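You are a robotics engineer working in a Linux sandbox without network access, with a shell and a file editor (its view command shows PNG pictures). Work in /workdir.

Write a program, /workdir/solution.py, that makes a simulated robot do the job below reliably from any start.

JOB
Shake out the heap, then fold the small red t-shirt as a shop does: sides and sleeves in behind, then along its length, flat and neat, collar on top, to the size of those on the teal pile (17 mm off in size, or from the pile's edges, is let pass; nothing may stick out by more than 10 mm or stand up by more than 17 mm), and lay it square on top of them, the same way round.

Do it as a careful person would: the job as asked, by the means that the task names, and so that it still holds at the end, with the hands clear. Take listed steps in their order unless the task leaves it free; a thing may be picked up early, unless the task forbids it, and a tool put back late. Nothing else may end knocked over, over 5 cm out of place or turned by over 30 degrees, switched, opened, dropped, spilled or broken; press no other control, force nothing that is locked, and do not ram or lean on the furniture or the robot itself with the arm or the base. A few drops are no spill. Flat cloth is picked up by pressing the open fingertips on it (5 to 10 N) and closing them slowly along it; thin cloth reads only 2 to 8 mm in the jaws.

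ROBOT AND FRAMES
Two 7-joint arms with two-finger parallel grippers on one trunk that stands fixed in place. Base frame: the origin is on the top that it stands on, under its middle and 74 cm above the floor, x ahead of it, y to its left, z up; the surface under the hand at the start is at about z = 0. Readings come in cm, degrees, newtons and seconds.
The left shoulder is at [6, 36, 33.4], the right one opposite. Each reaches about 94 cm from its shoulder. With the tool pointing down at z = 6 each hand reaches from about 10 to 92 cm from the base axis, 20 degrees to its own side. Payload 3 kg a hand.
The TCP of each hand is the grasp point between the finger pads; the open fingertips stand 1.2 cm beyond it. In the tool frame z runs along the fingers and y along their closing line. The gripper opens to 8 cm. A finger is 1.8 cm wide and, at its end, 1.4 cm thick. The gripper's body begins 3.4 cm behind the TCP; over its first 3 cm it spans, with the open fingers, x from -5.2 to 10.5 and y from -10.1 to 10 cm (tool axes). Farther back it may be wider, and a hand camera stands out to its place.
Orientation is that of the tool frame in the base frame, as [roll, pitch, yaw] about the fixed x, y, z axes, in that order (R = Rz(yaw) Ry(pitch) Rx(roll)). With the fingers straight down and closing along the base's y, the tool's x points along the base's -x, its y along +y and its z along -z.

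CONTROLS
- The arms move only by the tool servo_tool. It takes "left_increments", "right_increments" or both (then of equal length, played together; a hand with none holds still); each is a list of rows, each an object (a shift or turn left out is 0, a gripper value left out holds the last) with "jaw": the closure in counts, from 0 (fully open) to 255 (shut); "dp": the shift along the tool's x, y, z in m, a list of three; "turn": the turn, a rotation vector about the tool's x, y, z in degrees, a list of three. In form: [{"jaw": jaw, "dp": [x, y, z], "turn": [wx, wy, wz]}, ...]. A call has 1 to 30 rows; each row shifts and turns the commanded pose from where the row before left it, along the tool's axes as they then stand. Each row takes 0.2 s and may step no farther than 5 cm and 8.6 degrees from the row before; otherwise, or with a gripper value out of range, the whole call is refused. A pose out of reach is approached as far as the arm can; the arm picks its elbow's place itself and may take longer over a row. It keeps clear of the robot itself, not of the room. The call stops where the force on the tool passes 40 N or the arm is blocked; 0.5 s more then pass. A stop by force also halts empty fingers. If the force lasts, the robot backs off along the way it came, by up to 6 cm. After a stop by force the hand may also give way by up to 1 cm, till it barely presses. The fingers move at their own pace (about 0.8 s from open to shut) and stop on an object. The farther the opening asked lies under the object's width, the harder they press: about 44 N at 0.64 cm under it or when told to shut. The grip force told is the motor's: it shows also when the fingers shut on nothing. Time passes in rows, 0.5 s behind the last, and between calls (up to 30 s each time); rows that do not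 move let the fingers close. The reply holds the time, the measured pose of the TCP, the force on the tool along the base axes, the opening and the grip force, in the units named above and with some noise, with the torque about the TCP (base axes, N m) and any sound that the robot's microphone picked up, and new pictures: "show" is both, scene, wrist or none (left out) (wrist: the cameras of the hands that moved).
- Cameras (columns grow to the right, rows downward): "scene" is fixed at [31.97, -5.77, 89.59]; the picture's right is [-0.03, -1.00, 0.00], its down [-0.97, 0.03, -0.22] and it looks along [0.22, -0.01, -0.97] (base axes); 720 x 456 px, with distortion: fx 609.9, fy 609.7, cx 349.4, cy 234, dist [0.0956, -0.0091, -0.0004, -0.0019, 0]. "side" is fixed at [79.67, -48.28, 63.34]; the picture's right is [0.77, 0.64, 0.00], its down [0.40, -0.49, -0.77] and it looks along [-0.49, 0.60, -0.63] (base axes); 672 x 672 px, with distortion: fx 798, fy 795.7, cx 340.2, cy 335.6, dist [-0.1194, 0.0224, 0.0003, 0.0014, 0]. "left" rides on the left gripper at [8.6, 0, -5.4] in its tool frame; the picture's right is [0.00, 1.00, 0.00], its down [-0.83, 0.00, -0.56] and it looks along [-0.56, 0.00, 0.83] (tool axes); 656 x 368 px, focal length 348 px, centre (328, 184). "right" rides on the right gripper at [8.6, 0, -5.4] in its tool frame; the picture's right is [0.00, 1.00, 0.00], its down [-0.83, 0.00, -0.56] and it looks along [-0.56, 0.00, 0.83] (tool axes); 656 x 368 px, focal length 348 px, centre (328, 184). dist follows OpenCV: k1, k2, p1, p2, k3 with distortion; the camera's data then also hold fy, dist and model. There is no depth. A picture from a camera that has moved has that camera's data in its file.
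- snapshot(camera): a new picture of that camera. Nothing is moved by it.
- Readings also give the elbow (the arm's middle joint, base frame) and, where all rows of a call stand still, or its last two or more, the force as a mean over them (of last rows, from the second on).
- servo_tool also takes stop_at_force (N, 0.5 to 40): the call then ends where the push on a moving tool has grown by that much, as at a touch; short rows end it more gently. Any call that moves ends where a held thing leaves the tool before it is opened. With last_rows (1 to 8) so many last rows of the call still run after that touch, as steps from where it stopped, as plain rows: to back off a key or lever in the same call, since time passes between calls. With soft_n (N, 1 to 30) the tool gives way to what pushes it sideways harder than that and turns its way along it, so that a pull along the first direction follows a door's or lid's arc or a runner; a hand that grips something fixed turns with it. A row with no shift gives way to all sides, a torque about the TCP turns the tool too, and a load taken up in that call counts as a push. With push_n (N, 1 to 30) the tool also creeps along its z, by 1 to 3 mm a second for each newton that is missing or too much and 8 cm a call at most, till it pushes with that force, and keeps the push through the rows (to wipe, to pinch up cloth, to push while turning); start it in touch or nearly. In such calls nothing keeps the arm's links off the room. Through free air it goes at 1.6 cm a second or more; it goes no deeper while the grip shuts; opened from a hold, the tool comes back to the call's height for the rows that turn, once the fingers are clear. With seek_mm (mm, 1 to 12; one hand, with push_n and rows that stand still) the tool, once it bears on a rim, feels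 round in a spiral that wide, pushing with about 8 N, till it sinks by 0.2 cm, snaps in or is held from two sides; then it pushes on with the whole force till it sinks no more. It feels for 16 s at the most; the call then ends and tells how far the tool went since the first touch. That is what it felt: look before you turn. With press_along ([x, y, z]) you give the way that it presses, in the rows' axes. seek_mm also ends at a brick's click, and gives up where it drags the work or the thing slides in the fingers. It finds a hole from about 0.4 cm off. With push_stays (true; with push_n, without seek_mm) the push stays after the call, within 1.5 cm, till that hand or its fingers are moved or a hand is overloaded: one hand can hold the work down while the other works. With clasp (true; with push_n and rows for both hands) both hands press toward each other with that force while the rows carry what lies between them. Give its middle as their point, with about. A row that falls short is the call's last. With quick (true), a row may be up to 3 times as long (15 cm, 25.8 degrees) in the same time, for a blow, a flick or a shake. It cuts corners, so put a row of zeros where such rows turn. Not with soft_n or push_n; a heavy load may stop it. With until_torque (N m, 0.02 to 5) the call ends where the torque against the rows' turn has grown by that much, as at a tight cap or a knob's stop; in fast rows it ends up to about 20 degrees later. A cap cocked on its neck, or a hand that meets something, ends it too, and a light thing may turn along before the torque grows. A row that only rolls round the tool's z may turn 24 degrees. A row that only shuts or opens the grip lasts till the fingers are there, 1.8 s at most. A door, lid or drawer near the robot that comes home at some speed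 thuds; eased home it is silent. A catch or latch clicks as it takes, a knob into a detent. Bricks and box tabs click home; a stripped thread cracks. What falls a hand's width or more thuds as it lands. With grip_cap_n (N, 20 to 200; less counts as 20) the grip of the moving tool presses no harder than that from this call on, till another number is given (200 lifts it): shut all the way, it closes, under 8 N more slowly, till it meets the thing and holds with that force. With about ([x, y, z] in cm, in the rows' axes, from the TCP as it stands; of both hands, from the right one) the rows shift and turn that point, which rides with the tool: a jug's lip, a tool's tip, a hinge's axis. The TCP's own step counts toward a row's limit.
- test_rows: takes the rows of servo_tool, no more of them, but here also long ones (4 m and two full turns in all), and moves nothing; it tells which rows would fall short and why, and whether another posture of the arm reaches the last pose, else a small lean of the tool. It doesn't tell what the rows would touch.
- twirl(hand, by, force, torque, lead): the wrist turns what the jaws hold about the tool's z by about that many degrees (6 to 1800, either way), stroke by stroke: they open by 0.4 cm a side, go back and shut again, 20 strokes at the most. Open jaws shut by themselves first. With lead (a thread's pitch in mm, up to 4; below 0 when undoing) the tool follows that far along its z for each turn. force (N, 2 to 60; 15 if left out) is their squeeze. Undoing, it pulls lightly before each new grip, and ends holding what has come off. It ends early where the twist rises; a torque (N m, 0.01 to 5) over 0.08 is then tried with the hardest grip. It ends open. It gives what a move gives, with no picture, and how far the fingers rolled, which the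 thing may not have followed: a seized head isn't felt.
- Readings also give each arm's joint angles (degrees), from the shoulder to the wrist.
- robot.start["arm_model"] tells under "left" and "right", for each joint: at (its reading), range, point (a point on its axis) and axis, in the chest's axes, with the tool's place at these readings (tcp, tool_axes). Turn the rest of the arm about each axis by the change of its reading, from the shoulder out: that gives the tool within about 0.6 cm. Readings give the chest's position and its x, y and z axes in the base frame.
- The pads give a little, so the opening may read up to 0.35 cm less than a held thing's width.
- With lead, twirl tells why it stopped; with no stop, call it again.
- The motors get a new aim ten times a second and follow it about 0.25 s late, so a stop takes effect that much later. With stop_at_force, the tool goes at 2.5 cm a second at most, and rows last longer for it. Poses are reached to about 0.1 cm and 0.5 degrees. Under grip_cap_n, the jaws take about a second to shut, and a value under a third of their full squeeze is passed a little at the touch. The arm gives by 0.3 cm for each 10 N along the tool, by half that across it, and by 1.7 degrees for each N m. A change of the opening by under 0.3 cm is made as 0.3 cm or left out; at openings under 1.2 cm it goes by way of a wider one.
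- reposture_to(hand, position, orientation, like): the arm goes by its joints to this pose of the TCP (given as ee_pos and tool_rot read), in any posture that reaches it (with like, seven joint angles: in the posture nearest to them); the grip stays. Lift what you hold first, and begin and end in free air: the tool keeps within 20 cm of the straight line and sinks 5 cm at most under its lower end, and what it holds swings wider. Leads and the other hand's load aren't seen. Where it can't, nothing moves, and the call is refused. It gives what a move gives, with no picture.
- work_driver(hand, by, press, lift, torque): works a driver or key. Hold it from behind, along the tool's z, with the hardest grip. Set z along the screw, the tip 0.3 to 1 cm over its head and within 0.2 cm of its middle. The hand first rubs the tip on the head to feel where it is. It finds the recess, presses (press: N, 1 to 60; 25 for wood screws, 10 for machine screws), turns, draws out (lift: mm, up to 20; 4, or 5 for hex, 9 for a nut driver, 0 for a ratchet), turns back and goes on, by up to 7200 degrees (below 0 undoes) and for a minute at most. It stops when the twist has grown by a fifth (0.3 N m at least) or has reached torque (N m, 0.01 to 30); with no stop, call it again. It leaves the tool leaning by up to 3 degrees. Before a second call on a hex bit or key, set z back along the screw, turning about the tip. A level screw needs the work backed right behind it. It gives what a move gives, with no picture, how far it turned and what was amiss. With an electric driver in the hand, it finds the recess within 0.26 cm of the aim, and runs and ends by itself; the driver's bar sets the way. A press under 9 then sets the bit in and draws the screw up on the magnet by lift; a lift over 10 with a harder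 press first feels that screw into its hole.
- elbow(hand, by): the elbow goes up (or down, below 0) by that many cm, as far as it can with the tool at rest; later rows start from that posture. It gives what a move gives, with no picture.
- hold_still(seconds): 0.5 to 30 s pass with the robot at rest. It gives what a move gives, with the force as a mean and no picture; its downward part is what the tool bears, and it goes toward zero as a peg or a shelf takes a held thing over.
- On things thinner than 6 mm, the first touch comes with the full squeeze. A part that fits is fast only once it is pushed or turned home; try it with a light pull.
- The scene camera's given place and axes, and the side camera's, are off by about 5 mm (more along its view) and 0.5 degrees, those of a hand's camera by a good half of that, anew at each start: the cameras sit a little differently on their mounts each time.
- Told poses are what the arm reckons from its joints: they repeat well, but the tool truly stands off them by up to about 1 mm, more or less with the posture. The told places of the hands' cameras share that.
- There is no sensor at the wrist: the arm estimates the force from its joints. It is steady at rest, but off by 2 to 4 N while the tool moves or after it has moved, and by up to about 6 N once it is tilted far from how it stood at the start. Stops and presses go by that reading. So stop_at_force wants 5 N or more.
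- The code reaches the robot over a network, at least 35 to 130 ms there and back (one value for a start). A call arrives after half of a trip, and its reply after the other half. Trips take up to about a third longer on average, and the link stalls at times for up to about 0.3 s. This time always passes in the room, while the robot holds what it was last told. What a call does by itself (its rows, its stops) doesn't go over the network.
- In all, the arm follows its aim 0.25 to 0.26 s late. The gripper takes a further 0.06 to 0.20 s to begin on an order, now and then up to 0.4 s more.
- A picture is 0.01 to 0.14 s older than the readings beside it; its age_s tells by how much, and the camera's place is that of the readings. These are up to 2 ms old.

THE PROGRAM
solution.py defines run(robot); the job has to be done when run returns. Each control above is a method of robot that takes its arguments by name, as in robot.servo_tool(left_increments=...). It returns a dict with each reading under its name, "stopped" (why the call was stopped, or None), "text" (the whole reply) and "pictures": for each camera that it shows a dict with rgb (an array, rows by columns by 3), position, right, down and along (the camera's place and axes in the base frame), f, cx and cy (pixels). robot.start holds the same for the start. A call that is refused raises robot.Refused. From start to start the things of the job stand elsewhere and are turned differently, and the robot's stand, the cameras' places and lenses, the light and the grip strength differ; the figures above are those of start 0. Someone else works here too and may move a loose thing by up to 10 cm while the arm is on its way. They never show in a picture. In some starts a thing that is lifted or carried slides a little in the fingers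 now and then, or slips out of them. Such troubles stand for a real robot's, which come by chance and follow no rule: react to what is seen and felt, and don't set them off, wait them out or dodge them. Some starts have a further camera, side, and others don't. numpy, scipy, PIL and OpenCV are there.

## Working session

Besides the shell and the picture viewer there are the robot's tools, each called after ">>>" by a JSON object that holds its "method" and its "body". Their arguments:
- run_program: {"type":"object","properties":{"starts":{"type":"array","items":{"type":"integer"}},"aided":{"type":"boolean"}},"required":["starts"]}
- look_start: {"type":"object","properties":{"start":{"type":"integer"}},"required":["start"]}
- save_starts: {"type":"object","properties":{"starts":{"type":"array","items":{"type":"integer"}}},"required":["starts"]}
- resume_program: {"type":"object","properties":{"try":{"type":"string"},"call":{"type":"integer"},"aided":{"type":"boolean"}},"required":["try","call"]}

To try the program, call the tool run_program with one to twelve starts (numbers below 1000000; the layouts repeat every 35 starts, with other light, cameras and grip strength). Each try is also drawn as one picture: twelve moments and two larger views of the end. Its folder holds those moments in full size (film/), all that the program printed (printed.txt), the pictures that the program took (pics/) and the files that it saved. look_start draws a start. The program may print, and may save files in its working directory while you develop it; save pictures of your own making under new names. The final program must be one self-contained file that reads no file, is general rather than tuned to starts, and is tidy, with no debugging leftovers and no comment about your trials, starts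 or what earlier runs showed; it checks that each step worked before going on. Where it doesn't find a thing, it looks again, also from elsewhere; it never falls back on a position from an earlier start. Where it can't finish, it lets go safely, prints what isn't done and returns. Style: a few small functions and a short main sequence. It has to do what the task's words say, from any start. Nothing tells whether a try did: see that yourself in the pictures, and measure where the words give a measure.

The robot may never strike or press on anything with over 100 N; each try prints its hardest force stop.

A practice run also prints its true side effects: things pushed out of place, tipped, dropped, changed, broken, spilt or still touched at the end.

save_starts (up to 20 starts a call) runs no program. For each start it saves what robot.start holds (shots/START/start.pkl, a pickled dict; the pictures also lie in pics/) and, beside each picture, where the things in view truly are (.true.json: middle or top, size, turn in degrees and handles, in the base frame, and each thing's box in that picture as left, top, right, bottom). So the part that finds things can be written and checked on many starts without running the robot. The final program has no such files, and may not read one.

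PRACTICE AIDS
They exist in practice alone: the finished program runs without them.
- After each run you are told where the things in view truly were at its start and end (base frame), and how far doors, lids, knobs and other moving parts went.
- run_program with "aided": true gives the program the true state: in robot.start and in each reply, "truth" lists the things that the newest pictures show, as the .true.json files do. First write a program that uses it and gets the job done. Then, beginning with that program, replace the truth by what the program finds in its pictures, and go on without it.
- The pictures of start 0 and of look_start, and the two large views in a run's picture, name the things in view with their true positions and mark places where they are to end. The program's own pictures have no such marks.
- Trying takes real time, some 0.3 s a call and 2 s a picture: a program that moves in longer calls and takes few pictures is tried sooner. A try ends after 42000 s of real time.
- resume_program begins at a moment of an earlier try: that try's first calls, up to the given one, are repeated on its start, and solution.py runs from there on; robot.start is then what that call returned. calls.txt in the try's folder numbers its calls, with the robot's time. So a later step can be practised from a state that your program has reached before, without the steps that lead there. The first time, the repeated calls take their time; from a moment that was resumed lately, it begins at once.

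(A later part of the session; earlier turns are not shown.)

```bash
cd /workdir && cat src/c_arms.py
```

```text
# ---------------------------------------------------------------- the arms: reach and clearance
# A pose is [x, y, z, yaw, tilt x, tilt y] of the fingertips. Untilted, the fingers point down, close across
# the yaw and have their camera behind them; the tilt is the way and the angle by which they point aside.
# A station holds the poses of the left and the right hand, a path is an array of stations, and further
# leading axes hold alternative paths.

TIP = 1.2
EMPTY_GAP = 0.08  # shut fingers read less than this with no cloth between them
CAMERA_PLACE, CAMERA_SLANT = np.array([8.6, 0, -5.4 - TIP]), 26
SHOULDERS = np.array([[6.0, 36.0, 33.4], [6.0, -36.0, 33.4]])
UPPER_ARM, FOREARM, WRIST_OFFSET, HAND_LENGTH = 32.7, 39.3, 8.8, 21.9
# The balls that stand for an arm. Three places and a radius each: for the upper arm along it, out of the elbow's
# crook and sideways; for the forearm likewise from the wrist back; for the hand in the tool's axes.
UPPER_BALLS = np.array([[0, 0, 6, 7], [0, 0, -6, 7], [15, 4, 0, 7.5], [32.7, 0, 5.5, 6.5], [32.7, 0, -5.5, 6.5]])
FORE_BALLS = np.array([[30, 6.3, 0, 6.5], [21, 4.5, 1.5, 7], [13, 2.8, 7.5, 3.7], [7, 1.5, 9, 3.3], [0, 0, 8, 5], [0, 0, 1, 5]])
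HAND_BALLS = np.array([[0, 0, -25.4, 5], [0, 0, -20.5, 4.8], [0, 0, -14.5, 4.8], [0, 6.8, -8.5, 3.8], [0, -6.8, -8.5, 3.8],
                       [8, 0, -7, 3.2], [0, 0, -7.5, 4.5], [0, 0, -2, 2.5]])
BALL_RADII = np.concatenate([UPPER_BALLS, FORE_BALLS, HAND_BALLS])[:, 3]
BALL_DOUBTS = np.r_[[3] * 8, 2.5, 0.5, [0] * 9]  # the robot picks its elbows' places itself
UNDERSIDE = np.array([[x, y, -4.6] for x, y in ((-5.2, 0), (10.5, 0), (-3, 10), (3, 10), (-3, -10), (3, -10),
                                                (0, 5), (0, -5), (9, 3), (9, -3), (5, 0))])
# The shoulders' columns and the mast: x, y, the radius to keep out of and that of the foot.
COLUMNS = np.array([[6, 36, 10.8, 11.5], [6, -36, 10.8, 11.5], [0, 0, 3.7, 7]])
TILTS = np.vstack([(0, 0)] + [size * direction(np.arange(0, 360, 360 / count))
                              for size, count in ((10, 6), (20, 8), (32, 10), (45, 10))])  # along and across the yaw
COMFORT = 2.0  # a margin beyond this is worth nothing more
WIDE_GAP = 12.0  # the same for the gap between a working and an idle arm
LEAST_MERIT = -4.0  # the model is cautious: down to this, the arms mostly find a way
CHANCE = np.random.default_rng(0)

MIDDLE = np.array([46.0, 0.0])  # of the space that both arms reach with ease
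HOME = np.array([[47.0, 22, 44, -90, 0, 0], [47, -22, 44, 90, 0, 0]])


def poses(xy, z, yaw, tilt=np.zeros(2)):
    return np.stack(np.broadcast_arrays(xy[..., 0], xy[..., 1], z, yaw, tilt[..., 0], tilt[..., 1]), -1).astype(float)


def tool_axes(pose):
    """The tool's x, y and z axes as the rows of a matrix."""
    angle, way = np.radians(norm(pose[..., 4:]))[..., None], unit(pose[..., 4:])
    rows = []
    for level in (-direction(pose[..., 3]), direction(pose[..., 3] + 90)):
        part = (level * way).sum(-1, keepdims=True)
        rows.append(np.concatenate([level + part * (np.cos(angle) - 1) * way, part * np.sin(angle)], -1))
    return np.stack(rows + [np.concatenate([np.sin(angle) * way, -np.cos(angle)], -1)], -2)


def middle_yaw(hand, xy):
    """The yaw at which the last joint stands in the middle of its range."""
    return heading(xy - SHOULDERS[hand, :2]) - 45 * SIDES[hand]


def square_to(axis, way):
    """The unit vector at right angles to an axis that is nearest to the given way."""
    return unit(way - (way * axis).sum(-1, keepdims=True) * axis)


def hand_room(pose, room):
    """The margin by which a hand keeps off the pile, the tray and the table."""
    body = pose[..., None, :3] + UNDERSIDE @ tool_axes(pose)
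    over_pile = np.maximum(1.6 - lookup(room.tray_depth, body[..., :2]), 3 * (body[..., 2] - room.pile_top - 0.5))
    over_tray = np.maximum(-2 * lookup(room.tray_depth, pose[..., :2]) - 7, 3 * (pose[..., 2] - room.pile_top + 1))
    margin = np.min([over_pile.min(-1), over_tray, 4 * (body[..., 2].min(-1) - 0.8)], 0)
    return np.minimum(margin, 3 * margin)


def arm_at(hand, pose, room):
    """Middles of the balls that stand for an arm, and its margin of reach and of room for the hand."""
    shoulder, axes = SHOULDERS[hand], tool_axes(pose)
    along = axes[..., 2, :]
    top = pose[..., :3] - HAND_LENGTH * along
    offset = square_to(along, shoulder + (0, 0, 15) - top)
    wrist = top + WRIST_OFFSET * offset
    span, out = norm(wrist - shoulder), unit(wrist - shoulder)
    ahead = np.clip((span ** 2 + UPPER_ARM ** 2 - FOREARM ** 2) / (2 * span * UPPER_ARM), -1, 0.99)[..., None]
    upper = ahead * out + np.sqrt(1 - ahead ** 2) * square_to(out, np.array([0, 0, 1]))
    elbow = shoulder + UPPER_ARM * upper
    fore = unit(elbow - wrist)
    upper_axes = np.stack([upper, square_to(upper, -out), unit(np.cross(upper, out))], -2)
    fore_axes = np.stack([fore, square_to(fore, out), SIDES[hand] * np.cross(offset, along)], -2)
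    balls = np.concatenate([shoulder + UPPER_BALLS[:, :3] @ upper_axes, wrist[..., None, :] + FORE_BALLS[:, :3] @ fore_axes,
                            pose[..., None, :3] + HAND_BALLS[:, :3] @ axes], -2)

    twist = np.abs(pose[..., 3] - middle_yaw(hand, pose[..., :2]))
    bend = np.degrees(np.arccos(np.clip(-(fore * along).sum(-1), -1, 1)))
    leaning_back = -UPPER_ARM * (upper[..., :2] * unit(out[..., :2])).sum(-1)
    columns = norm(balls[..., 5:, None, :2] - COLUMNS[:, :2]) - COLUMNS[:, 2] - BALL_RADII[5:, None]
    columns[..., :4, :2] = np.inf  # the forearm passes above the shoulders, though not above the mast
    reach = [np.maximum(1.5 * (70.3 - span), 69 - span), 1.5 * (span - room.least_span), (155 - twist) / 5, (165 - bend) / 5]
    trunk = [2 * columns.min((-1, -2)), elbow[..., 0] + 3, 12 - leaning_back, (pose[..., 0] - 10) / 2]
    air = [lookup(room.air_depth, balls[..., 10:, :2]).min(-1), lookup(room.air_depth, elbow[..., :2]) + 7]
    return balls, np.min([*reach, *trunk, *air, hand_room(pose, room)], 0)


def gap_between(balls, others):
    squares = (balls ** 2).sum(-1)[..., None] + (others ** 2).sum(-1)[..., None, :] - 2 * balls @ others.swapaxes(-1, -2)
    return (np.sqrt(np.abs(squares)) - np.add.outer(*[BALL_RADII + BALL_DOUBTS] * 2)).min((-1, -2))


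def roll_of(pose):
    """How far the fingers point ahead, which for facing hands is toward each other."""
    return (pose[..., 4:] * direction(pose[..., 3])).sum(-1)


def toe_in(pose, other, room):
    """The margin by which two lifted hands point toward each other as much as their load needs."""
    return np.where(pose[..., 2] < 4, np.inf, (roll_of(pose) + roll_of(other) - room.least_toe) / 4)


def margins(stations, room):
    """By how much each station is in reach and clear of the robot, the table and the pile."""
    found = []
    for part in np.array_split(stations.reshape(-1, 2, 6), stations.size // 12000 + 1):
        (left, left_margin), (right, right_margin) = (arm_at(hand, part[:, hand], room) for hand in BOTH)
        uncrossed = 5 + 20 * unit(part[:, LEFT, :2] - part[:, RIGHT, :2])[:, 1]
        found.append(np.min([left_margin, right_margin, uncrossed, gap_between(left, right),
                             toe_in(part[:, LEFT], part[:, RIGHT], room)], 0))
    return np.concatenate(found).reshape(stations.shape[:-2])


def leant(pose, tilt, room):
    """The pose tilted farther along its yaw and across it; on the table, where both fingers have to touch, only along."""
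    along, across = direction(pose[..., 3]), direction(pose[..., 3] + 90)
    roll = np.maximum(tilt[..., :1], room.least_roll - roll_of(pose)[..., None])
    pitch = np.where(pose[..., 2:3] < 4, 0, tilt[..., 1:])
    return poses(pose, pose[..., 2], pose[..., 3], pose[..., 4:] + roll * along + pitch * across)


def tilted(stations, room):
    """The stations with each hand at the tilt that gives the most room."""
    options = leant(stations, TILTS[:, None, None], room)
    arms = [arm_at(hand, options[..., hand, :], room) for hand in BOTH]
    costs, rows = 0.03 * np.moveaxis(norm((options - stations)[..., 4:]), -1, 0), np.arange(len(stations))
    picks = [(np.minimum(margin, COMFORT) - cost).argmax(0) for (_, margin), cost in zip(arms, costs)]
    for hand in BOTH * 2:
        balls, margin = arms[hand]
        gap = np.minimum(gap_between(balls, arms[1 - hand][0][picks[1 - hand], rows]),
                         toe_in(options[..., hand, :], options[picks[1 - hand], rows, 1 - hand], room))
        picks[hand] = (1.5 * np.minimum(margin, COMFORT) + np.minimum(gap, COMFORT) - 2 * costs[hand]).argmax(0)
    return np.stack([options[picks[hand], rows, hand] for hand in BOTH], -2)


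def eased(paths, room, hopeless=-40):
    """The paths with the hands tilted where they are short of room, and each path's merit: its margin, less for tilts."""
    paths, found = paths.copy(), margins(paths, room)
    tight = np.argwhere((found < COMFORT) & (found.min(-1, keepdims=True) > hopeless))
    for first in range(0, len(tight), 60):
        index = tuple(tight[first:first + 60].T)
        paths[index] = tilted(paths[index], room)
        found[index] = margins(paths[index], room)
    return paths, np.minimum(found, 1.5 * COMFORT).min(-1) - 0.03 * norm(paths[..., 4:]).mean((-1, -2))


def best_of(paths, room, bonus=0, least=LEAST_MERIT):
    """The best of some alternative paths."""
    paths, merits = eased(np.asarray(paths), room)
    require(merits.max() > least, "the arms have no room for the next move")
    return paths[np.argmax(np.where(merits < min(merits.max(), 0), -np.inf, merits + bonus))]


def cut(path, hands, step):
    """Stations along a path, from its start on, each within a row's step of the one before."""
    moves = np.diff(path, axis=0)[:, hands]
    turning = (np.abs(moves[..., 3]) + 0.6 * norm(moves[..., 4:])) / 7 + norm(moves[..., 4:]) / 17
    ends = np.r_[0, np.cumsum(np.maximum((norm(moves[..., :3]) + 0.15 * turning) / step, turning).max(1) + 1e-3)]
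    at = np.linspace(0, ends[-1], int(ends[-1]) + 2)[1:]
    return np.stack([np.interp(at, ends, column) for column in path.reshape(-1, 12).T], -1).reshape(-1, 2, 6)


def variants(path, room, hands, scatter):
    """A path with its own and with evenly changing tilts, varied by the scatter; the most promising first."""
    k, count = np.linspace(0, 1, len(path) + 1)[1:, None, None], 20 if scatter else 1
    amid, at_end = CHANCE.normal(0, scatter, (2, 2 * count, 1, 2, 2))
    change = amid * np.minimum(1, 5 * np.minimum(k, 1 - k)) + 0.6 * at_end * k
    paths = np.repeat(path[None], 2 * count, 0)
    paths[count:, ..., 4:] = np.linspace(path[0, :, 4:], path[-1, :, 4:], len(path))
    paths = np.where(np.isin(BOTH, hands)[:, None], leant(paths, change, room), path)
    paths = paths[(hand_room(paths, room) > np.minimum(hand_room(path, room), 0) - 0.1).all((1, 2))]
    wobble = norm(np.diff(paths[..., 4:], axis=1)).sum((1, 2))
    return paths[np.argsort(0.015 * wobble - np.minimum(margins(paths, room), COMFORT).min(1))[:6]]


def facing_hands(left, right, left_z, right_z, turn):
    """Stations with the hands facing each other; at no turn the left one is to the left of the right one."""
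    return np.stack(np.broadcast_arrays(poses(left, left_z, turn - 90), poses(right, right_z, turn + 90)), -2)


def parked(hand, room, other_poses):
    """A pose for a hand that is well aside and clear of the other one's poses."""
    spots = np.concatenate([reach * direction(SIDES[hand] * np.arange(40, -61, -10)) for reach in (40, 30, 55)])
    spots = poses(SHOULDERS[hand, :2] + spots, 32, -45 * SIDES[hand])
    balls, margin = arm_at(hand, spots, room)
    gap = gap_between(balls, arm_at(1 - hand, other_poses[:, None], room)[0]).min(0)
    return spots[np.argmax(np.minimum(np.minimum(margin, gap / 2 - 1), COMFORT) + 0.02 * np.minimum(gap, WIDE_GAP))]


def one_hand(hand, line, room):
    """The path of one hand through a line of poses, with the other hand parked."""
    return np.where(np.arange(2)[:, None] == hand, line[:, None], parked(1 - hand, room, line))


def swing(start, end, count=7):
    """Stations between two others, the hands turning about their middle."""
    k = np.linspace(0, 1, count + 2)[1:-1]
    path = start + k[:, None, None] * (end - start)
    first, last = (station[LEFT, :2] - station[RIGHT, :2] for station in (start, end))
    angles = [wrap(heading(line), station[:, 3].mean() + 90) for line, station in ((first, start), (last, end))]
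    half = np.interp(k, (0, 1), (norm(first), norm(last)))[:, None] / 2 * direction(np.interp(k, (0, 1), angles))
    path[..., :2] = path[..., :2].mean(1, keepdims=True) + SIDES[:, None] * half[:, None]
    return path


def arm_gaps(path):
    return gap_between(*(arm_at(hand, path[..., hand, :], EMPTY_ROOM)[0] for hand in BOTH))


def crowding(station, moves, berth):
    """How much the arms crowd each other if, from a station on, one hand after the other goes to its place in another."""
    gaps = []
    for hand, goal in moves:
        path = np.linspace(station, np.where(np.arange(2)[:, None] == hand, goal, station), 11)[1:]
        gaps.append(arm_gaps(path))
        station = path[-1]
    return np.maximum(berth - np.array(gaps), 0).sum()


def moved(station, by=(0, 0), z=None):
    """The station shifted over the table, and set to another height."""
    station = station + np.r_[by, 0, 0, 0, 0]
    if z is not None:
        station[..., 2] = z
    return station


# ---------------------------------------------------------------- the arms: moving

class Rig:
    """The robot with its latest readings and what it knows of its surroundings."""

    def __init__(self, robot):
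        self.robot, self.now = robot, robot.start
        self.room, self.pile, self.tray_shift = EMPTY_ROOM, None, np.zeros(2)
        self.berth = 6  # that the empty arms give each other; wider once they have met

    def tool(self, hand):
        turn = Rotation.from_euler("xyz", self.now[NAMES[hand] + "_tool_rot"], degrees=True)
        return np.array(self.now[NAMES[hand] + "_ee_pos"]), turn

    def pose(self, hand):
        place, turn = self.tool(hand)
        _, closing, along = turn.as_matrix().T
        tip, tilt = place + TIP * along, unit(along[:2]) * np.degrees(np.arccos(np.clip(-along[2], -1, 1)))
        untilted = tool_axes(poses(tip, 0, 0, tilt)) @ closing
        return poses(tip, tip[2], wrap(heading(untilted * (-1, 1, 1)) - 90, middle_yaw(hand, tip[:2])), tilt)

    def station(self):
        return np.stack([self.pose(hand) for hand in BOTH])

    def is_at(self, station, hands):
        return norm((self.station() - station)[hands, :3]).max() < 2

    def gaps(self, hands=BOTH):
        return np.array([self.now[NAMES[hand] + "_finger_gap"] for hand in hands])

    def check_hold(self, hands=BOTH):
        require(self.gaps(hands).min() > EMPTY_GAP, "the cloth slipped out of the fingers")

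    def rows(self, hand, path, jaws):
        place, turn = self.tool(hand)
        rows = []
        for index, pose in enumerate(path[:, hand]):
            axes = tool_axes(pose)
            next_place, next_turn = pose[:3] - TIP * axes[2], Rotation.from_matrix(axes.T)
            rows.append({"dp": (turn.inv().apply(next_place - place) / 100).tolist(),
                         "turn": (turn.inv() * next_turn).as_rotvec(degrees=True).tolist()})
            if index in jaws:
                rows[-1]["jaw"] = int(round(255 * (1 - jaws[index] / 8)))
            place, turn = next_place, next_turn
        return rows

    def play(self, path, hands=BOTH, jaws=(), **options):
        """One call with a row for each station; jaws maps row numbers to openings."""
        rows = {NAMES[hand] + "_increments": self.rows(hand, np.asarray(path), jaws) for hand in hands}
        self.now = self.robot.servo_tool(**rows, **options)

    def passable(self, path, hands, scatters):
        """The first variant of a path that the robot reckons it can follow, or else the path itself."""
        for scatter in scatters:
            for variant in variants(path, self.room, hands, scatter):
                some = variant[np.linspace(0, len(path) - 1, min(len(path), 30)).astype(int)]
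                reply = self.robot.test_rows(**{NAMES[hand] + "_increments": self.rows(hand, some, ()) for hand in hands})
                if "would fall short" not in reply["text"]:
                    return variant
        return path

    def go(self, *legs, hands=BOTH, step=4.6, opening=None, **options):
        """Move through stations and paths; where an arm falls short, go on from there with other tilts."""
        path, scatters, hitches = np.concatenate([np.reshape(leg, (-1, 2, 6)) for leg in legs]), (0, 7, 14), 0
        while len(path):
            self.raise_elbows(hands, 9 if hitches else 12)
            here = self.station()[None]
            path = self.passable(cut(np.concatenate([here, path]), hands, step), hands, scatters)
            path = cut(np.concatenate([here, path]), hands, step)
            self.play(path[:30], hands, () if opening is None else {0: opening}, **options)
            done, stop = len(path[:30]), self.now["stopped"]
            if stop and "blocked" not in stop:
                return require("stop_at_force" in options, "a move was cut short: " + stop)
            if stop and "arm near" not in stop:  # an elbow has swung out against something
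                self.raise_elbows(hands, 0)
                hitches += 2
            if stop or not self.is_at(path[done - 1], hands):
                done, hitches = norm((path[:30] - self.station())[:, hands, :3]).sum(1).argmin() + 1, hitches + 1
                require(hitches < 6, "a move is blocked or out of reach")
                done, scatters = min(done, len(path) - 1), (7, 14)
            path = path[done:]

    def reposture(self, hand, pose):
        """Take one hand to a pose by the joints, with the elbow up."""
        axes, bearing = tool_axes(pose), heading(pose[:2] - SHOULDERS[hand, :2])
        self.now = self.robot.reposture_to(
            hand=NAMES[hand], position=(pose[:3] - TIP * axes[2]).tolist(),
            orientation=Rotation.from_matrix(axes.T).as_euler("xyz", degrees=True).tolist(),
            like=np.array([-SIDES[hand] * bearing, 0, 0, 125, 0, 55, SIDES[hand] * (pose[3] - bearing)]).tolist())
        if self.now["stopped"]:
            self.berth += 4
            raise Trouble("a move was cut short: %s" % self.now["stopped"])

    def jump(self, goal):
        """Take the empty hands to a station in free air, one after the other."""
        here, room = self.station(), self.room
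        if here[:, 2].min() < 15:
            raised = moved(here, 4 * unit(MIDDLE - here[:, :2].mean(0)), np.maximum(here[:, 2], 18))
            with suppress(Trouble):
                self.go(eased(raised[None], room)[0])
        aside = np.array([parked(hand, room, goal[None, 1 - hand]) for hand in BOTH])
        plans = [plan for hand in BOTH for plan in (
            [(hand, goal), (1 - hand, goal)], [(1 - hand, aside), (hand, goal), (1 - hand, goal)],
            [(hand, HOME), (1 - hand, aside), (hand, goal), (1 - hand, goal)])]
        for plan in sorted(plans, key=lambda plan: 2 * len(plan) + crowding(self.station(), plan, self.berth)):
            with suppress(self.robot.Refused):
                for hand, station in plan:
                    if np.abs(self.pose(hand) - station[hand]).max() > 2:
                        self.reposture(hand, station[hand])
                return
        raise Trouble("the arms find no way to the next place")

    def raise_elbows(self, hands, sag):
        """Swing the elbows back up that stand farther than the sag from their highest place."""
        for hand in hands:
            if norm(arm_at(hand, self.pose(hand), EMPTY_ROOM)[0][3:5].mean(0) - self.now[NAMES[hand] + "_elbow"]) > sag:
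                with suppress(self.robot.Refused):
                    self.now = self.robot.elbow(hand=NAMES[hand], by=20)

    def travel(self, goal, height, **options):
        """Go to a station by the clearest of several ways at the given height."""
        here, ways = self.station(), []
        start, end = (poses(station, np.maximum(station[:, 2], height), station[:, 3]) for station in (here, goal))
        straight = start + np.linspace(0, 1, 9)[1:-1, None, None] * (end - start)
        for way in (straight, swing(start, end)):
            for detour in ((0, 0), MIDDLE - way[3, :, :2].mean(0), (10, 0)):
                ways.append(np.concatenate([[start], way + np.hanning(9)[1:-1, None, None] * np.r_[detour, 0, 0, 0, 0], [end]]))
        spread = [norm(way[:, LEFT, :2] - way[:, RIGHT, :2]) for way in ways]
        strain = np.array([np.abs(line - np.linspace(line[0], line[-1], len(line))).max() for line in spread])
        self.go(best_of(ways, self.room, -0.3 * strain - np.tile((0, 0.8, 0.8), 2)), goal, **options)

    def picture(self, hand):
        picture = self.robot.snapshot(camera=NAMES[hand])["pictures"][NAMES[hand]]
        return {key: np.asarray(picture[key]) for key in ("rgb", "position", "right", "down", "along", "f", "cx", "cy")}
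```

```bash
cd /workdir && cat src/d_seeing.py
```

```text
# ---------------------------------------------------------------- finding things

Box = namedtuple("Box", "frame width length")  # the frame's origin is the middle
Room = namedtuple("Room", "table table_depth feet_depth free_depth air_depth tray_depth pile_top "
                          "least_roll least_toe least_span", defaults=[-90, -180, 26])
EMPTY_ROOM = Room(None, None, None, None, np.full(MAP_XY.shape[:2], 99.0), np.full(MAP_XY.shape[:2], -99.0), 0.0)
PILE_TOP = 4.2  # a tray and two folded shirts
TRAY_RIM = 3.5  # how far the tray stands out round them at the most
TRAY_HALF = np.array([12.1, 13.6])
TRAY = trace(TRAY_HALF * [(1, 1), (1, -1), (-1, -1), (-1, 1), (1, 1)])

# Half the outline of a flat t-shirt of this cut, from the hem's middle round to the neck.
HEM_CORNER, ARMPIT, CUFF_LOW, CUFF_HIGH, SHOULDER, NECK_SIDE, NECK = HALF_SHIRT = np.array(
    [(15.9, 0), (15.9, 23.8), (20, 25), (24, 33), (14, 39.1), (5.2, 42.5), (0, 41.5)])
MIRROR = np.array([-1, 1])
SHIRT = trace(np.vstack([HALF_SHIRT, HALF_SHIRT[::-1] * MIRROR, HEM_CORNER]))
BODY = SHIRT[(SHIRT[:, 1] < ARMPIT[1] - 2) | (np.abs(SHIRT[:, 0]) < SHOULDER[0] - 1)]


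def survey(rig, aside):
    """Pictures of the whole table from both hands."""
    pictures = []
    for tilt in (0, -23, -45):
        rig.jump(poses(np.array([[42, 20 + aside], [42, -20 - aside]]), 47, 0, np.array([tilt, 0])))
        pictures += [rig.picture(hand) for hand in BOTH]
    return pictures


def view_options(room, target, angle, distance, slant):
    """For each way to look at a point [x, y, z] from two opposite sides: its merit, the hand and its two stations."""
    for hand, off, less, aside in product(BOTH, (0, 20, -20, 45, -45, 70, -70, 90), (0, 5, 10), (0, 8, -8)):
        yaws, lean = wrap(angle + off, middle_yaw(hand, target[:2]) - 90, 180) + np.array([0, 180]), slant - less
        pose = poses(target, target[2] + distance * np.cos(np.radians(lean)), yaws, (lean - CAMERA_SLANT) * direction(yaws))
        pose[:, :2] -= distance * np.sin(np.radians(lean)) * direction(yaws) + aside * direction(yaws[0] + 90)
        pose[:, :3] -= CAMERA_PLACE @ tool_axes(pose)
        path = one_hand(hand, pose, room)
        cost = abs(off) / 60 + less / 5 + abs(aside) / 6 + 0.01 * norm(target - SHOULDERS[hand])
        yield min(2 * margins(path, room).min(), 4) - cost, hand, path


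def opposite_views(rig, target, angle, distance, slant):
    """Two pictures of a point by one hand, slanting in from opposite sides, best along the angle."""
    options = sorted(view_options(rig.room, target, angle, distance, slant), key=lambda option: -option[0])
    for _, hand, path in options[:24:6]:
        with suppress(Trouble):
            path, pictures = best_of([path], rig.room) if margins(path, rig.room).min() < 0 else path, []
            for station in sorted(path, key=lambda station: abs(station - rig.station())[hand, 3]):
                rig.jump(station)
                pictures.append(balanced(rig.picture(hand), rig.room.table))
            return pictures
    raise Trouble("the cameras get no view of the work")


def box_round(mask, angle):
    """The least rectangle round a mask, with its length nearest to the given angle."""
    points = MAP_XY[mask]
    frames = [Frame(np.zeros(2), angle + turn) for turn in np.arange(-45, 45, 0.5)]
    ends = np.array([np.percentile(frame.local(points[::3]), (0.5, 99.5), axis=0) for frame in frames])
    frame = frames[np.argmin(np.diff(ends, axis=1).prod(-1))]
    low, high = np.percentile(frame.local(points), (0.05, 99.95), axis=0)
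    return Box(Frame(frame.at((low + high) / 2), frame.angle), *(high - low + CELL))


def patch_in(pictures, test, z, where):
    return largest(opened(agreed(pictures, test, z) & where, 0.6))


def aligned(pictures, test, z, where):
    """Two opposite views, each moved half way to the other, which cancels the camera's mounting error."""
    masks = [patch_in([picture], test, z, where).astype(np.float32) for picture in pictures]
    both = np.logical_and(*(sample(picture, MAP_XY, z)[1] for picture in pictures)) & where
    first, second = (np.where(both, 2 * mask - 1, 0).astype(np.float32) for mask in masks)
    match = cv2.matchTemplate(np.pad(first, 12), second * (depth_in(both) > 12 * CELL), cv2.TM_CCORR)
    shift = np.r_[CELL * (np.array(np.unravel_index(match.argmax(), match.shape)) - 12), 0]
    return [dict(picture, position=picture["position"] + k * shift) for picture, k in zip(pictures, (-0.5, 0.5))]


def measure_pile(pictures, where):
    """The top shirt of the pile; its frame points to the collar, which is the end with the blunt corners."""
    mask = patch_in(pictures, is_teal, PILE_TOP, where)
    require(area(mask) > 200, "the pile is not in view")
    box = box_round(mask, 0)
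    whole = patch_in(aligned(pictures, is_teal, PILE_TOP - 1, where), is_teal, PILE_TOP - 1, where)
    fills = []
    for angle in box.frame.angle + np.arange(0, 360, 90):
        end = box_round(whole, angle)
        strip = np.stack(np.meshgrid(np.linspace(-0.45, 0.45, 30) * end.width, end.length / 2 - np.linspace(0.2, 2.5, 12)), -1)
        fills.append((lookup(whole, end.frame.at(strip)).mean() + (end.width > end.length), angle, end))
    _, angle, end = min(fills)
    return Box(Frame(box.frame.origin, angle), end.width, end.length)


def room_round(table, pile):
    """What is free on the table, given the pile on its tray and the robot's feet."""
    tray = depth_in((np.abs(pile.frame.local(MAP_XY)) < np.divide(pile[1:], 2) + TRAY_RIM).all(-1))
    feet = (norm(MAP_XY[..., None, :] - COLUMNS[:, :2]) - COLUMNS[:, 3]).min(-1)
    air = np.maximum(depth_in(table) + 3, np.minimum(34 - np.abs(MAP_XY[..., 1]), 62 - MAP_XY[..., 0]))
    return Room(table, depth_in(table), feet, np.minimum(-tray - 0.5, feet), air, tray, 5.0)


def free_spot(room):
    """A place within easy reach with bare table all round."""
    spare = np.minimum(room.free_depth, room.table_depth)
    return MAP_XY.reshape(-1, 2)[(np.minimum(spare, 22) - 0.3 * norm(MAP_XY - MIDDLE)).argmax()]


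def red_patch(pictures, table, z=0.3):
    mask = patch_in(pictures, is_red, z, depth_in(table) > -0.5)
    require(area(mask) > 80, "the red shirt is not in view")
    return mask


def corners_of(mask, reach):
    """The convex corners of a mask's outline, with how far the outline turns at each."""
    contour = max(cv2.findContours(mask.astype(np.uint8), cv2.RETR_EXTERNAL, cv2.CHAIN_APPROX_NONE)[0], key=len)
    points = MAP_XY[contour[:, 0, 1], contour[:, 0, 0]]
    points = trace(np.vstack([points, points[:1]]), 0.25)[:-1]
    count = int(reach / 0.25)
    turn = wrap(heading(np.roll(points, -count, 0) - points) - heading(points - np.roll(points, count, 0)))
    turn *= np.sign(turn.sum())
    peaks = (turn >= np.max([np.roll(turn, k) for k in range(-count, count + 1)], 0)) & (turn > 25)
    return points[peaks], turn[peaks]


def is_new(pairs, tried):
    """Whether pairs of points differ from the pair that was tried last."""
    return norm(np.asarray(pairs)[..., None, :] - tried).min(-1, initial=np.inf).max(-1) > 7


def far_tips(mask, tried):
    """Pairs of tips that stick out of a crumpled shirt, the sharpest and farthest apart first."""
    tips, turn = corners_of(mask, 2.5)
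    pairs = np.transpose(np.triu_indices(len(tips), 1))
    worth = norm(np.diff(tips[pairs], axis=1))[:, 0] + 0.03 * np.minimum(turn[pairs], 90).sum(1)
    worth += 30 * is_new(tips[pairs], tried)
    order = np.argsort(-worth)[:6]
    return tips[pairs[order]], worth[order]


def find_hem(mask, tried):
    """The best match of two square corners a hem's width apart: its frame, its width and its misfit."""
    depth, (tips, _), found = depth_in(mask), corners_of(mask, 3), [(None, 0, np.inf)]
    for a in tips:
        for b in tips[np.abs(norm(tips - a) - 2 * HEM_CORNER[0] + 2) < 3.5]:
            frame, width = Frame((a + b) / 2, heading(a - b) - 90), norm(a - b)
            if lookup(depth, frame.at((0, 6))) > 0 and is_new((a, b), tried):
                rim = trace(np.array([(-1, 9), (-1, 0), (1, 0), (1, 9)]) * (width / 2, 1))
                misfit = [np.minimum(np.abs(lookup(depth, frame.at(line))), 3).mean() for line in (rim, SHIRT)]
                found.append((frame, width, misfit[0] + 0.2 * misfit[1] + 0.1 * abs(width - 2 * HEM_CORNER[0] + 2)))
    return min(found, key=lambda entry: entry[2])


def fitted(mask, frame, outline):
    """The frame, near the given one, in which an outline best follows the mask's edge."""
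    depth = depth_in(mask)

    def misfit(change):
        points = Frame(frame.origin + change[:2], frame.angle + 2 * change[2]).at(outline)
        return np.minimum(np.abs(lookup(depth, points)), 2).mean()

    best = minimize(misfit, np.zeros(3), method="Nelder-Mead", options=dict(initial_simplex=np.eye(4, 3) * 1.5, xatol=0.02))
    return Frame(frame.origin + best.x[:2], frame.angle + 2 * best.x[2])


def edge_of(mask, frame, start, way):
    """The last point of a mask on a line, in the frame's coordinates."""
    line = np.asarray(start, float) + np.arange(0, 45, 0.05)[:, None] * unit(way)
    return line[np.flatnonzero(np.r_[True, lookup(mask, frame.at(line))[1:]])[-1]]


def cuff_of(mask, frame, side):
    """The upper, outer corner of a sleeve, also where its end lies doubled over."""
    return max((edge_of(mask, frame, (0, v), (side, 0)) for v in range(29, 36)), key=lambda point: point @ (side, 0.5))


def misfit_of(mask, frame, outline, percent=90):
    """How far so much of an outline lies from the mask's edge at the most."""
    return np.percentile(np.abs(lookup(depth_in(mask), frame.at(outline))), percent)


def centred(mask, frame, places):
    """The frame along the middle of a folded shirt, and the shirt's widths at the places v."""
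    edges = np.array([[edge_of(mask, frame, (0, v), (side, 0))[0] for side in SIDES] for v in places])
    slope, offset = np.polyfit(places, edges.mean(1), 1)
    return Frame(frame.at((offset, 0)), frame.angle + np.degrees(slope)), edges @ SIDES


def bounds_of(mask, frame):
    """The least and the greatest [u, v] of a mask."""
    return np.percentile(frame.local(MAP_XY[mask]), (0.05, 99.95), axis=0)


def collar_of(mask, frame, room):
    """How far along the frame the collar's tips lie; beyond the table's edge the mask does not show them."""
    seen = lookup(room.table_depth, frame.at([NECK_SIDE, NECK_SIDE * MIRROR])).max() > 1
    return max(bounds_of(mask, frame)[1, 1], 0 if seen else NECK_SIDE[1] + 0.4)


def edges_of(mask, frame):
    """The least and the greatest [u, v] of the main run of a mask's four edges, whatever sticks out."""
    low, high = bounds_of(mask, frame)
    starts = [(low + high) / 2 + np.linspace(-0.4, 0.4, 17)[:, None] * (high - low) * (1 - way) for way in np.eye(2)]
    return np.array([[np.median([edge_of(mask, frame, start, sign * way) @ way for start in line])
                      for way, line in zip(np.eye(2), starts)] for sign in (-1, 1)])


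def detail(picture, xy, z, fine, coarse):
    """The picture's fine pattern of light and dark on a grid of points."""
    brightness = np.log(sample(picture, xy, z)[0].sum(-1))
    return cv2.GaussianBlur(brightness, (0, 0), fine) - cv2.GaussianBlur(brightness, (0, 0), coarse)


def neckline_contrast(pictures, collar, z):
    """How clearly the deep arc of the front's neckline shows below the collar's tips."""
    step, scores = 0.06, []
    xy = collar.at(np.stack(np.meshgrid(np.arange(-7, 7, step), np.arange(-11, -2, step)), -1))
    u = np.arange(-4, 4, step)
    shapes = product(np.arange(-7.6, -5, 0.1), (0.08, 0.1, 0.12, 0.14), np.arange(-1.5, 1.6, 0.25))
    lines = np.stack([(apex + 11 + bend * u ** 2, u + shift + 7) for apex, bend, shift in shapes], 1)
    rows, columns = (lines / step).astype(int)
    for picture in pictures:
        pattern = detail(picture, xy, z, 1.5, 6)
        pattern = np.clip(pattern / pattern[:int(7 / step)].std(), -3, 3)
        scores.append(-pattern[rows, columns].mean(1).min())
    return np.mean(scores)


def relief(pictures, xy, heights):
    """For each point, the height at which two pictures match best; not a number where they match at none."""
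    matches = []
    for z in heights:
        first, second = (detail(picture, xy, z, 0.8, 4) for picture in pictures)
        both, *each = (cv2.GaussianBlur(product, (0, 0), 5) for product in (first * second, first ** 2, second ** 2))
        matches.append(cv2.GaussianBlur(both / np.sqrt(each[0] * each[1] + 1e-12), (0, 0), 6))
    return np.where(np.max(matches, 0) > 0.6, heights[np.argmax(matches, 0)], np.nan)


def unevenness(pictures, mask, frame):
    """How far the highest part of a packet on the pile stands above most of it."""
    xy = frame.at(np.stack(np.meshgrid(*[np.arange(*ends, 0.08) for ends in bounds_of(mask, frame).T]), -1))
    first, second = pictures
    aside = unit(np.cross(first["position"] - second["position"], (0, 0, 1)))
    reliefs = [relief([first, dict(second, position=second["position"] + shift * aside)], xy, PILE_TOP + np.arange(0, 6, 0.1))
               for shift in np.linspace(-0.48, 0.48, 9)]
    heights = np.where(lookup(depth_in(mask), xy) > 1, min(reliefs, key=lambda found: np.isnan(found).sum()), np.nan)
    if np.isnan(heights).all():
        return 0.0
    return cv2.erode(np.nan_to_num(heights), np.ones((19, 19))).max() - np.nanmedian(heights)  # specks are false matches


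def close_look(rig, frame, v, z, distance):
    """Two opposite pictures of the cloth that lies round the place v of the frame at the height z, and its mask."""
    pictures = opposite_views(rig, np.r_[frame.at((0, v)), z], frame.angle, distance, 18)
    pictures = aligned(pictures, is_red, z, rig.room.table)
    return pictures, red_patch(pictures, rig.room.table, z)


def look_at_pile(rig):
    tray = box_round(rig.room.tray_depth > 0, 0).frame
    pictures = opposite_views(rig, np.r_[tray.origin, PILE_TOP], tray.angle + 45, 46, 25)
    return measure_pile(pictures, norm(MAP_XY - tray.origin) < 26)


def top_shirt(pictures, where):
    """Two opposite views aligned on the shirt that lies on top of the pile, and its mask."""
    covered = area(patch_in(pictures, is_teal, PILE_TOP - 1, where)) < 200
    test, z = (is_red, PILE_TOP + 1.2) if covered else (is_teal, PILE_TOP - 1)
    pictures = aligned(pictures, test, z, where)
    return pictures, patch_in(pictures, test, z, where)


def look_at_tray(rig, guess):
    """The frame of the tray that stands near the guessed one, and the mask of the top shirt on it."""
    near = (norm(MAP_XY - guess.origin) < 32) & rig.room.table & (rig.room.feet_depth > -1)
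    pictures, shirt = top_shirt(opposite_views(rig, np.r_[guess.origin, PILE_TOP], guess.angle + 45, 50, 18), near)
    mask = opened(agreed(pictures, is_tray, 0.8) & near, 0.6)
    grid = np.r_[guess.origin, guess.angle] + list(product(range(-16, 17), range(-16, 17), range(-15, 16, 5)))
    best = grid[np.minimum(np.abs(lookup(depth_in(mask), frames_of(grid).at(TRAY))), 2).sum(1).argmin()]
    tray = fitted(mask, Frame(best[:2], best[2]), TRAY)
    note("tray", pictures, mask=mask, frame=tuple(tray), value=(tuple(tray), misfit_of(mask, tray, TRAY, 60)))
    require(area(shirt) > 200 and misfit_of(mask, tray, TRAY, 60) < 0.8, "the tray is not in view")
    return tray, shirt
```

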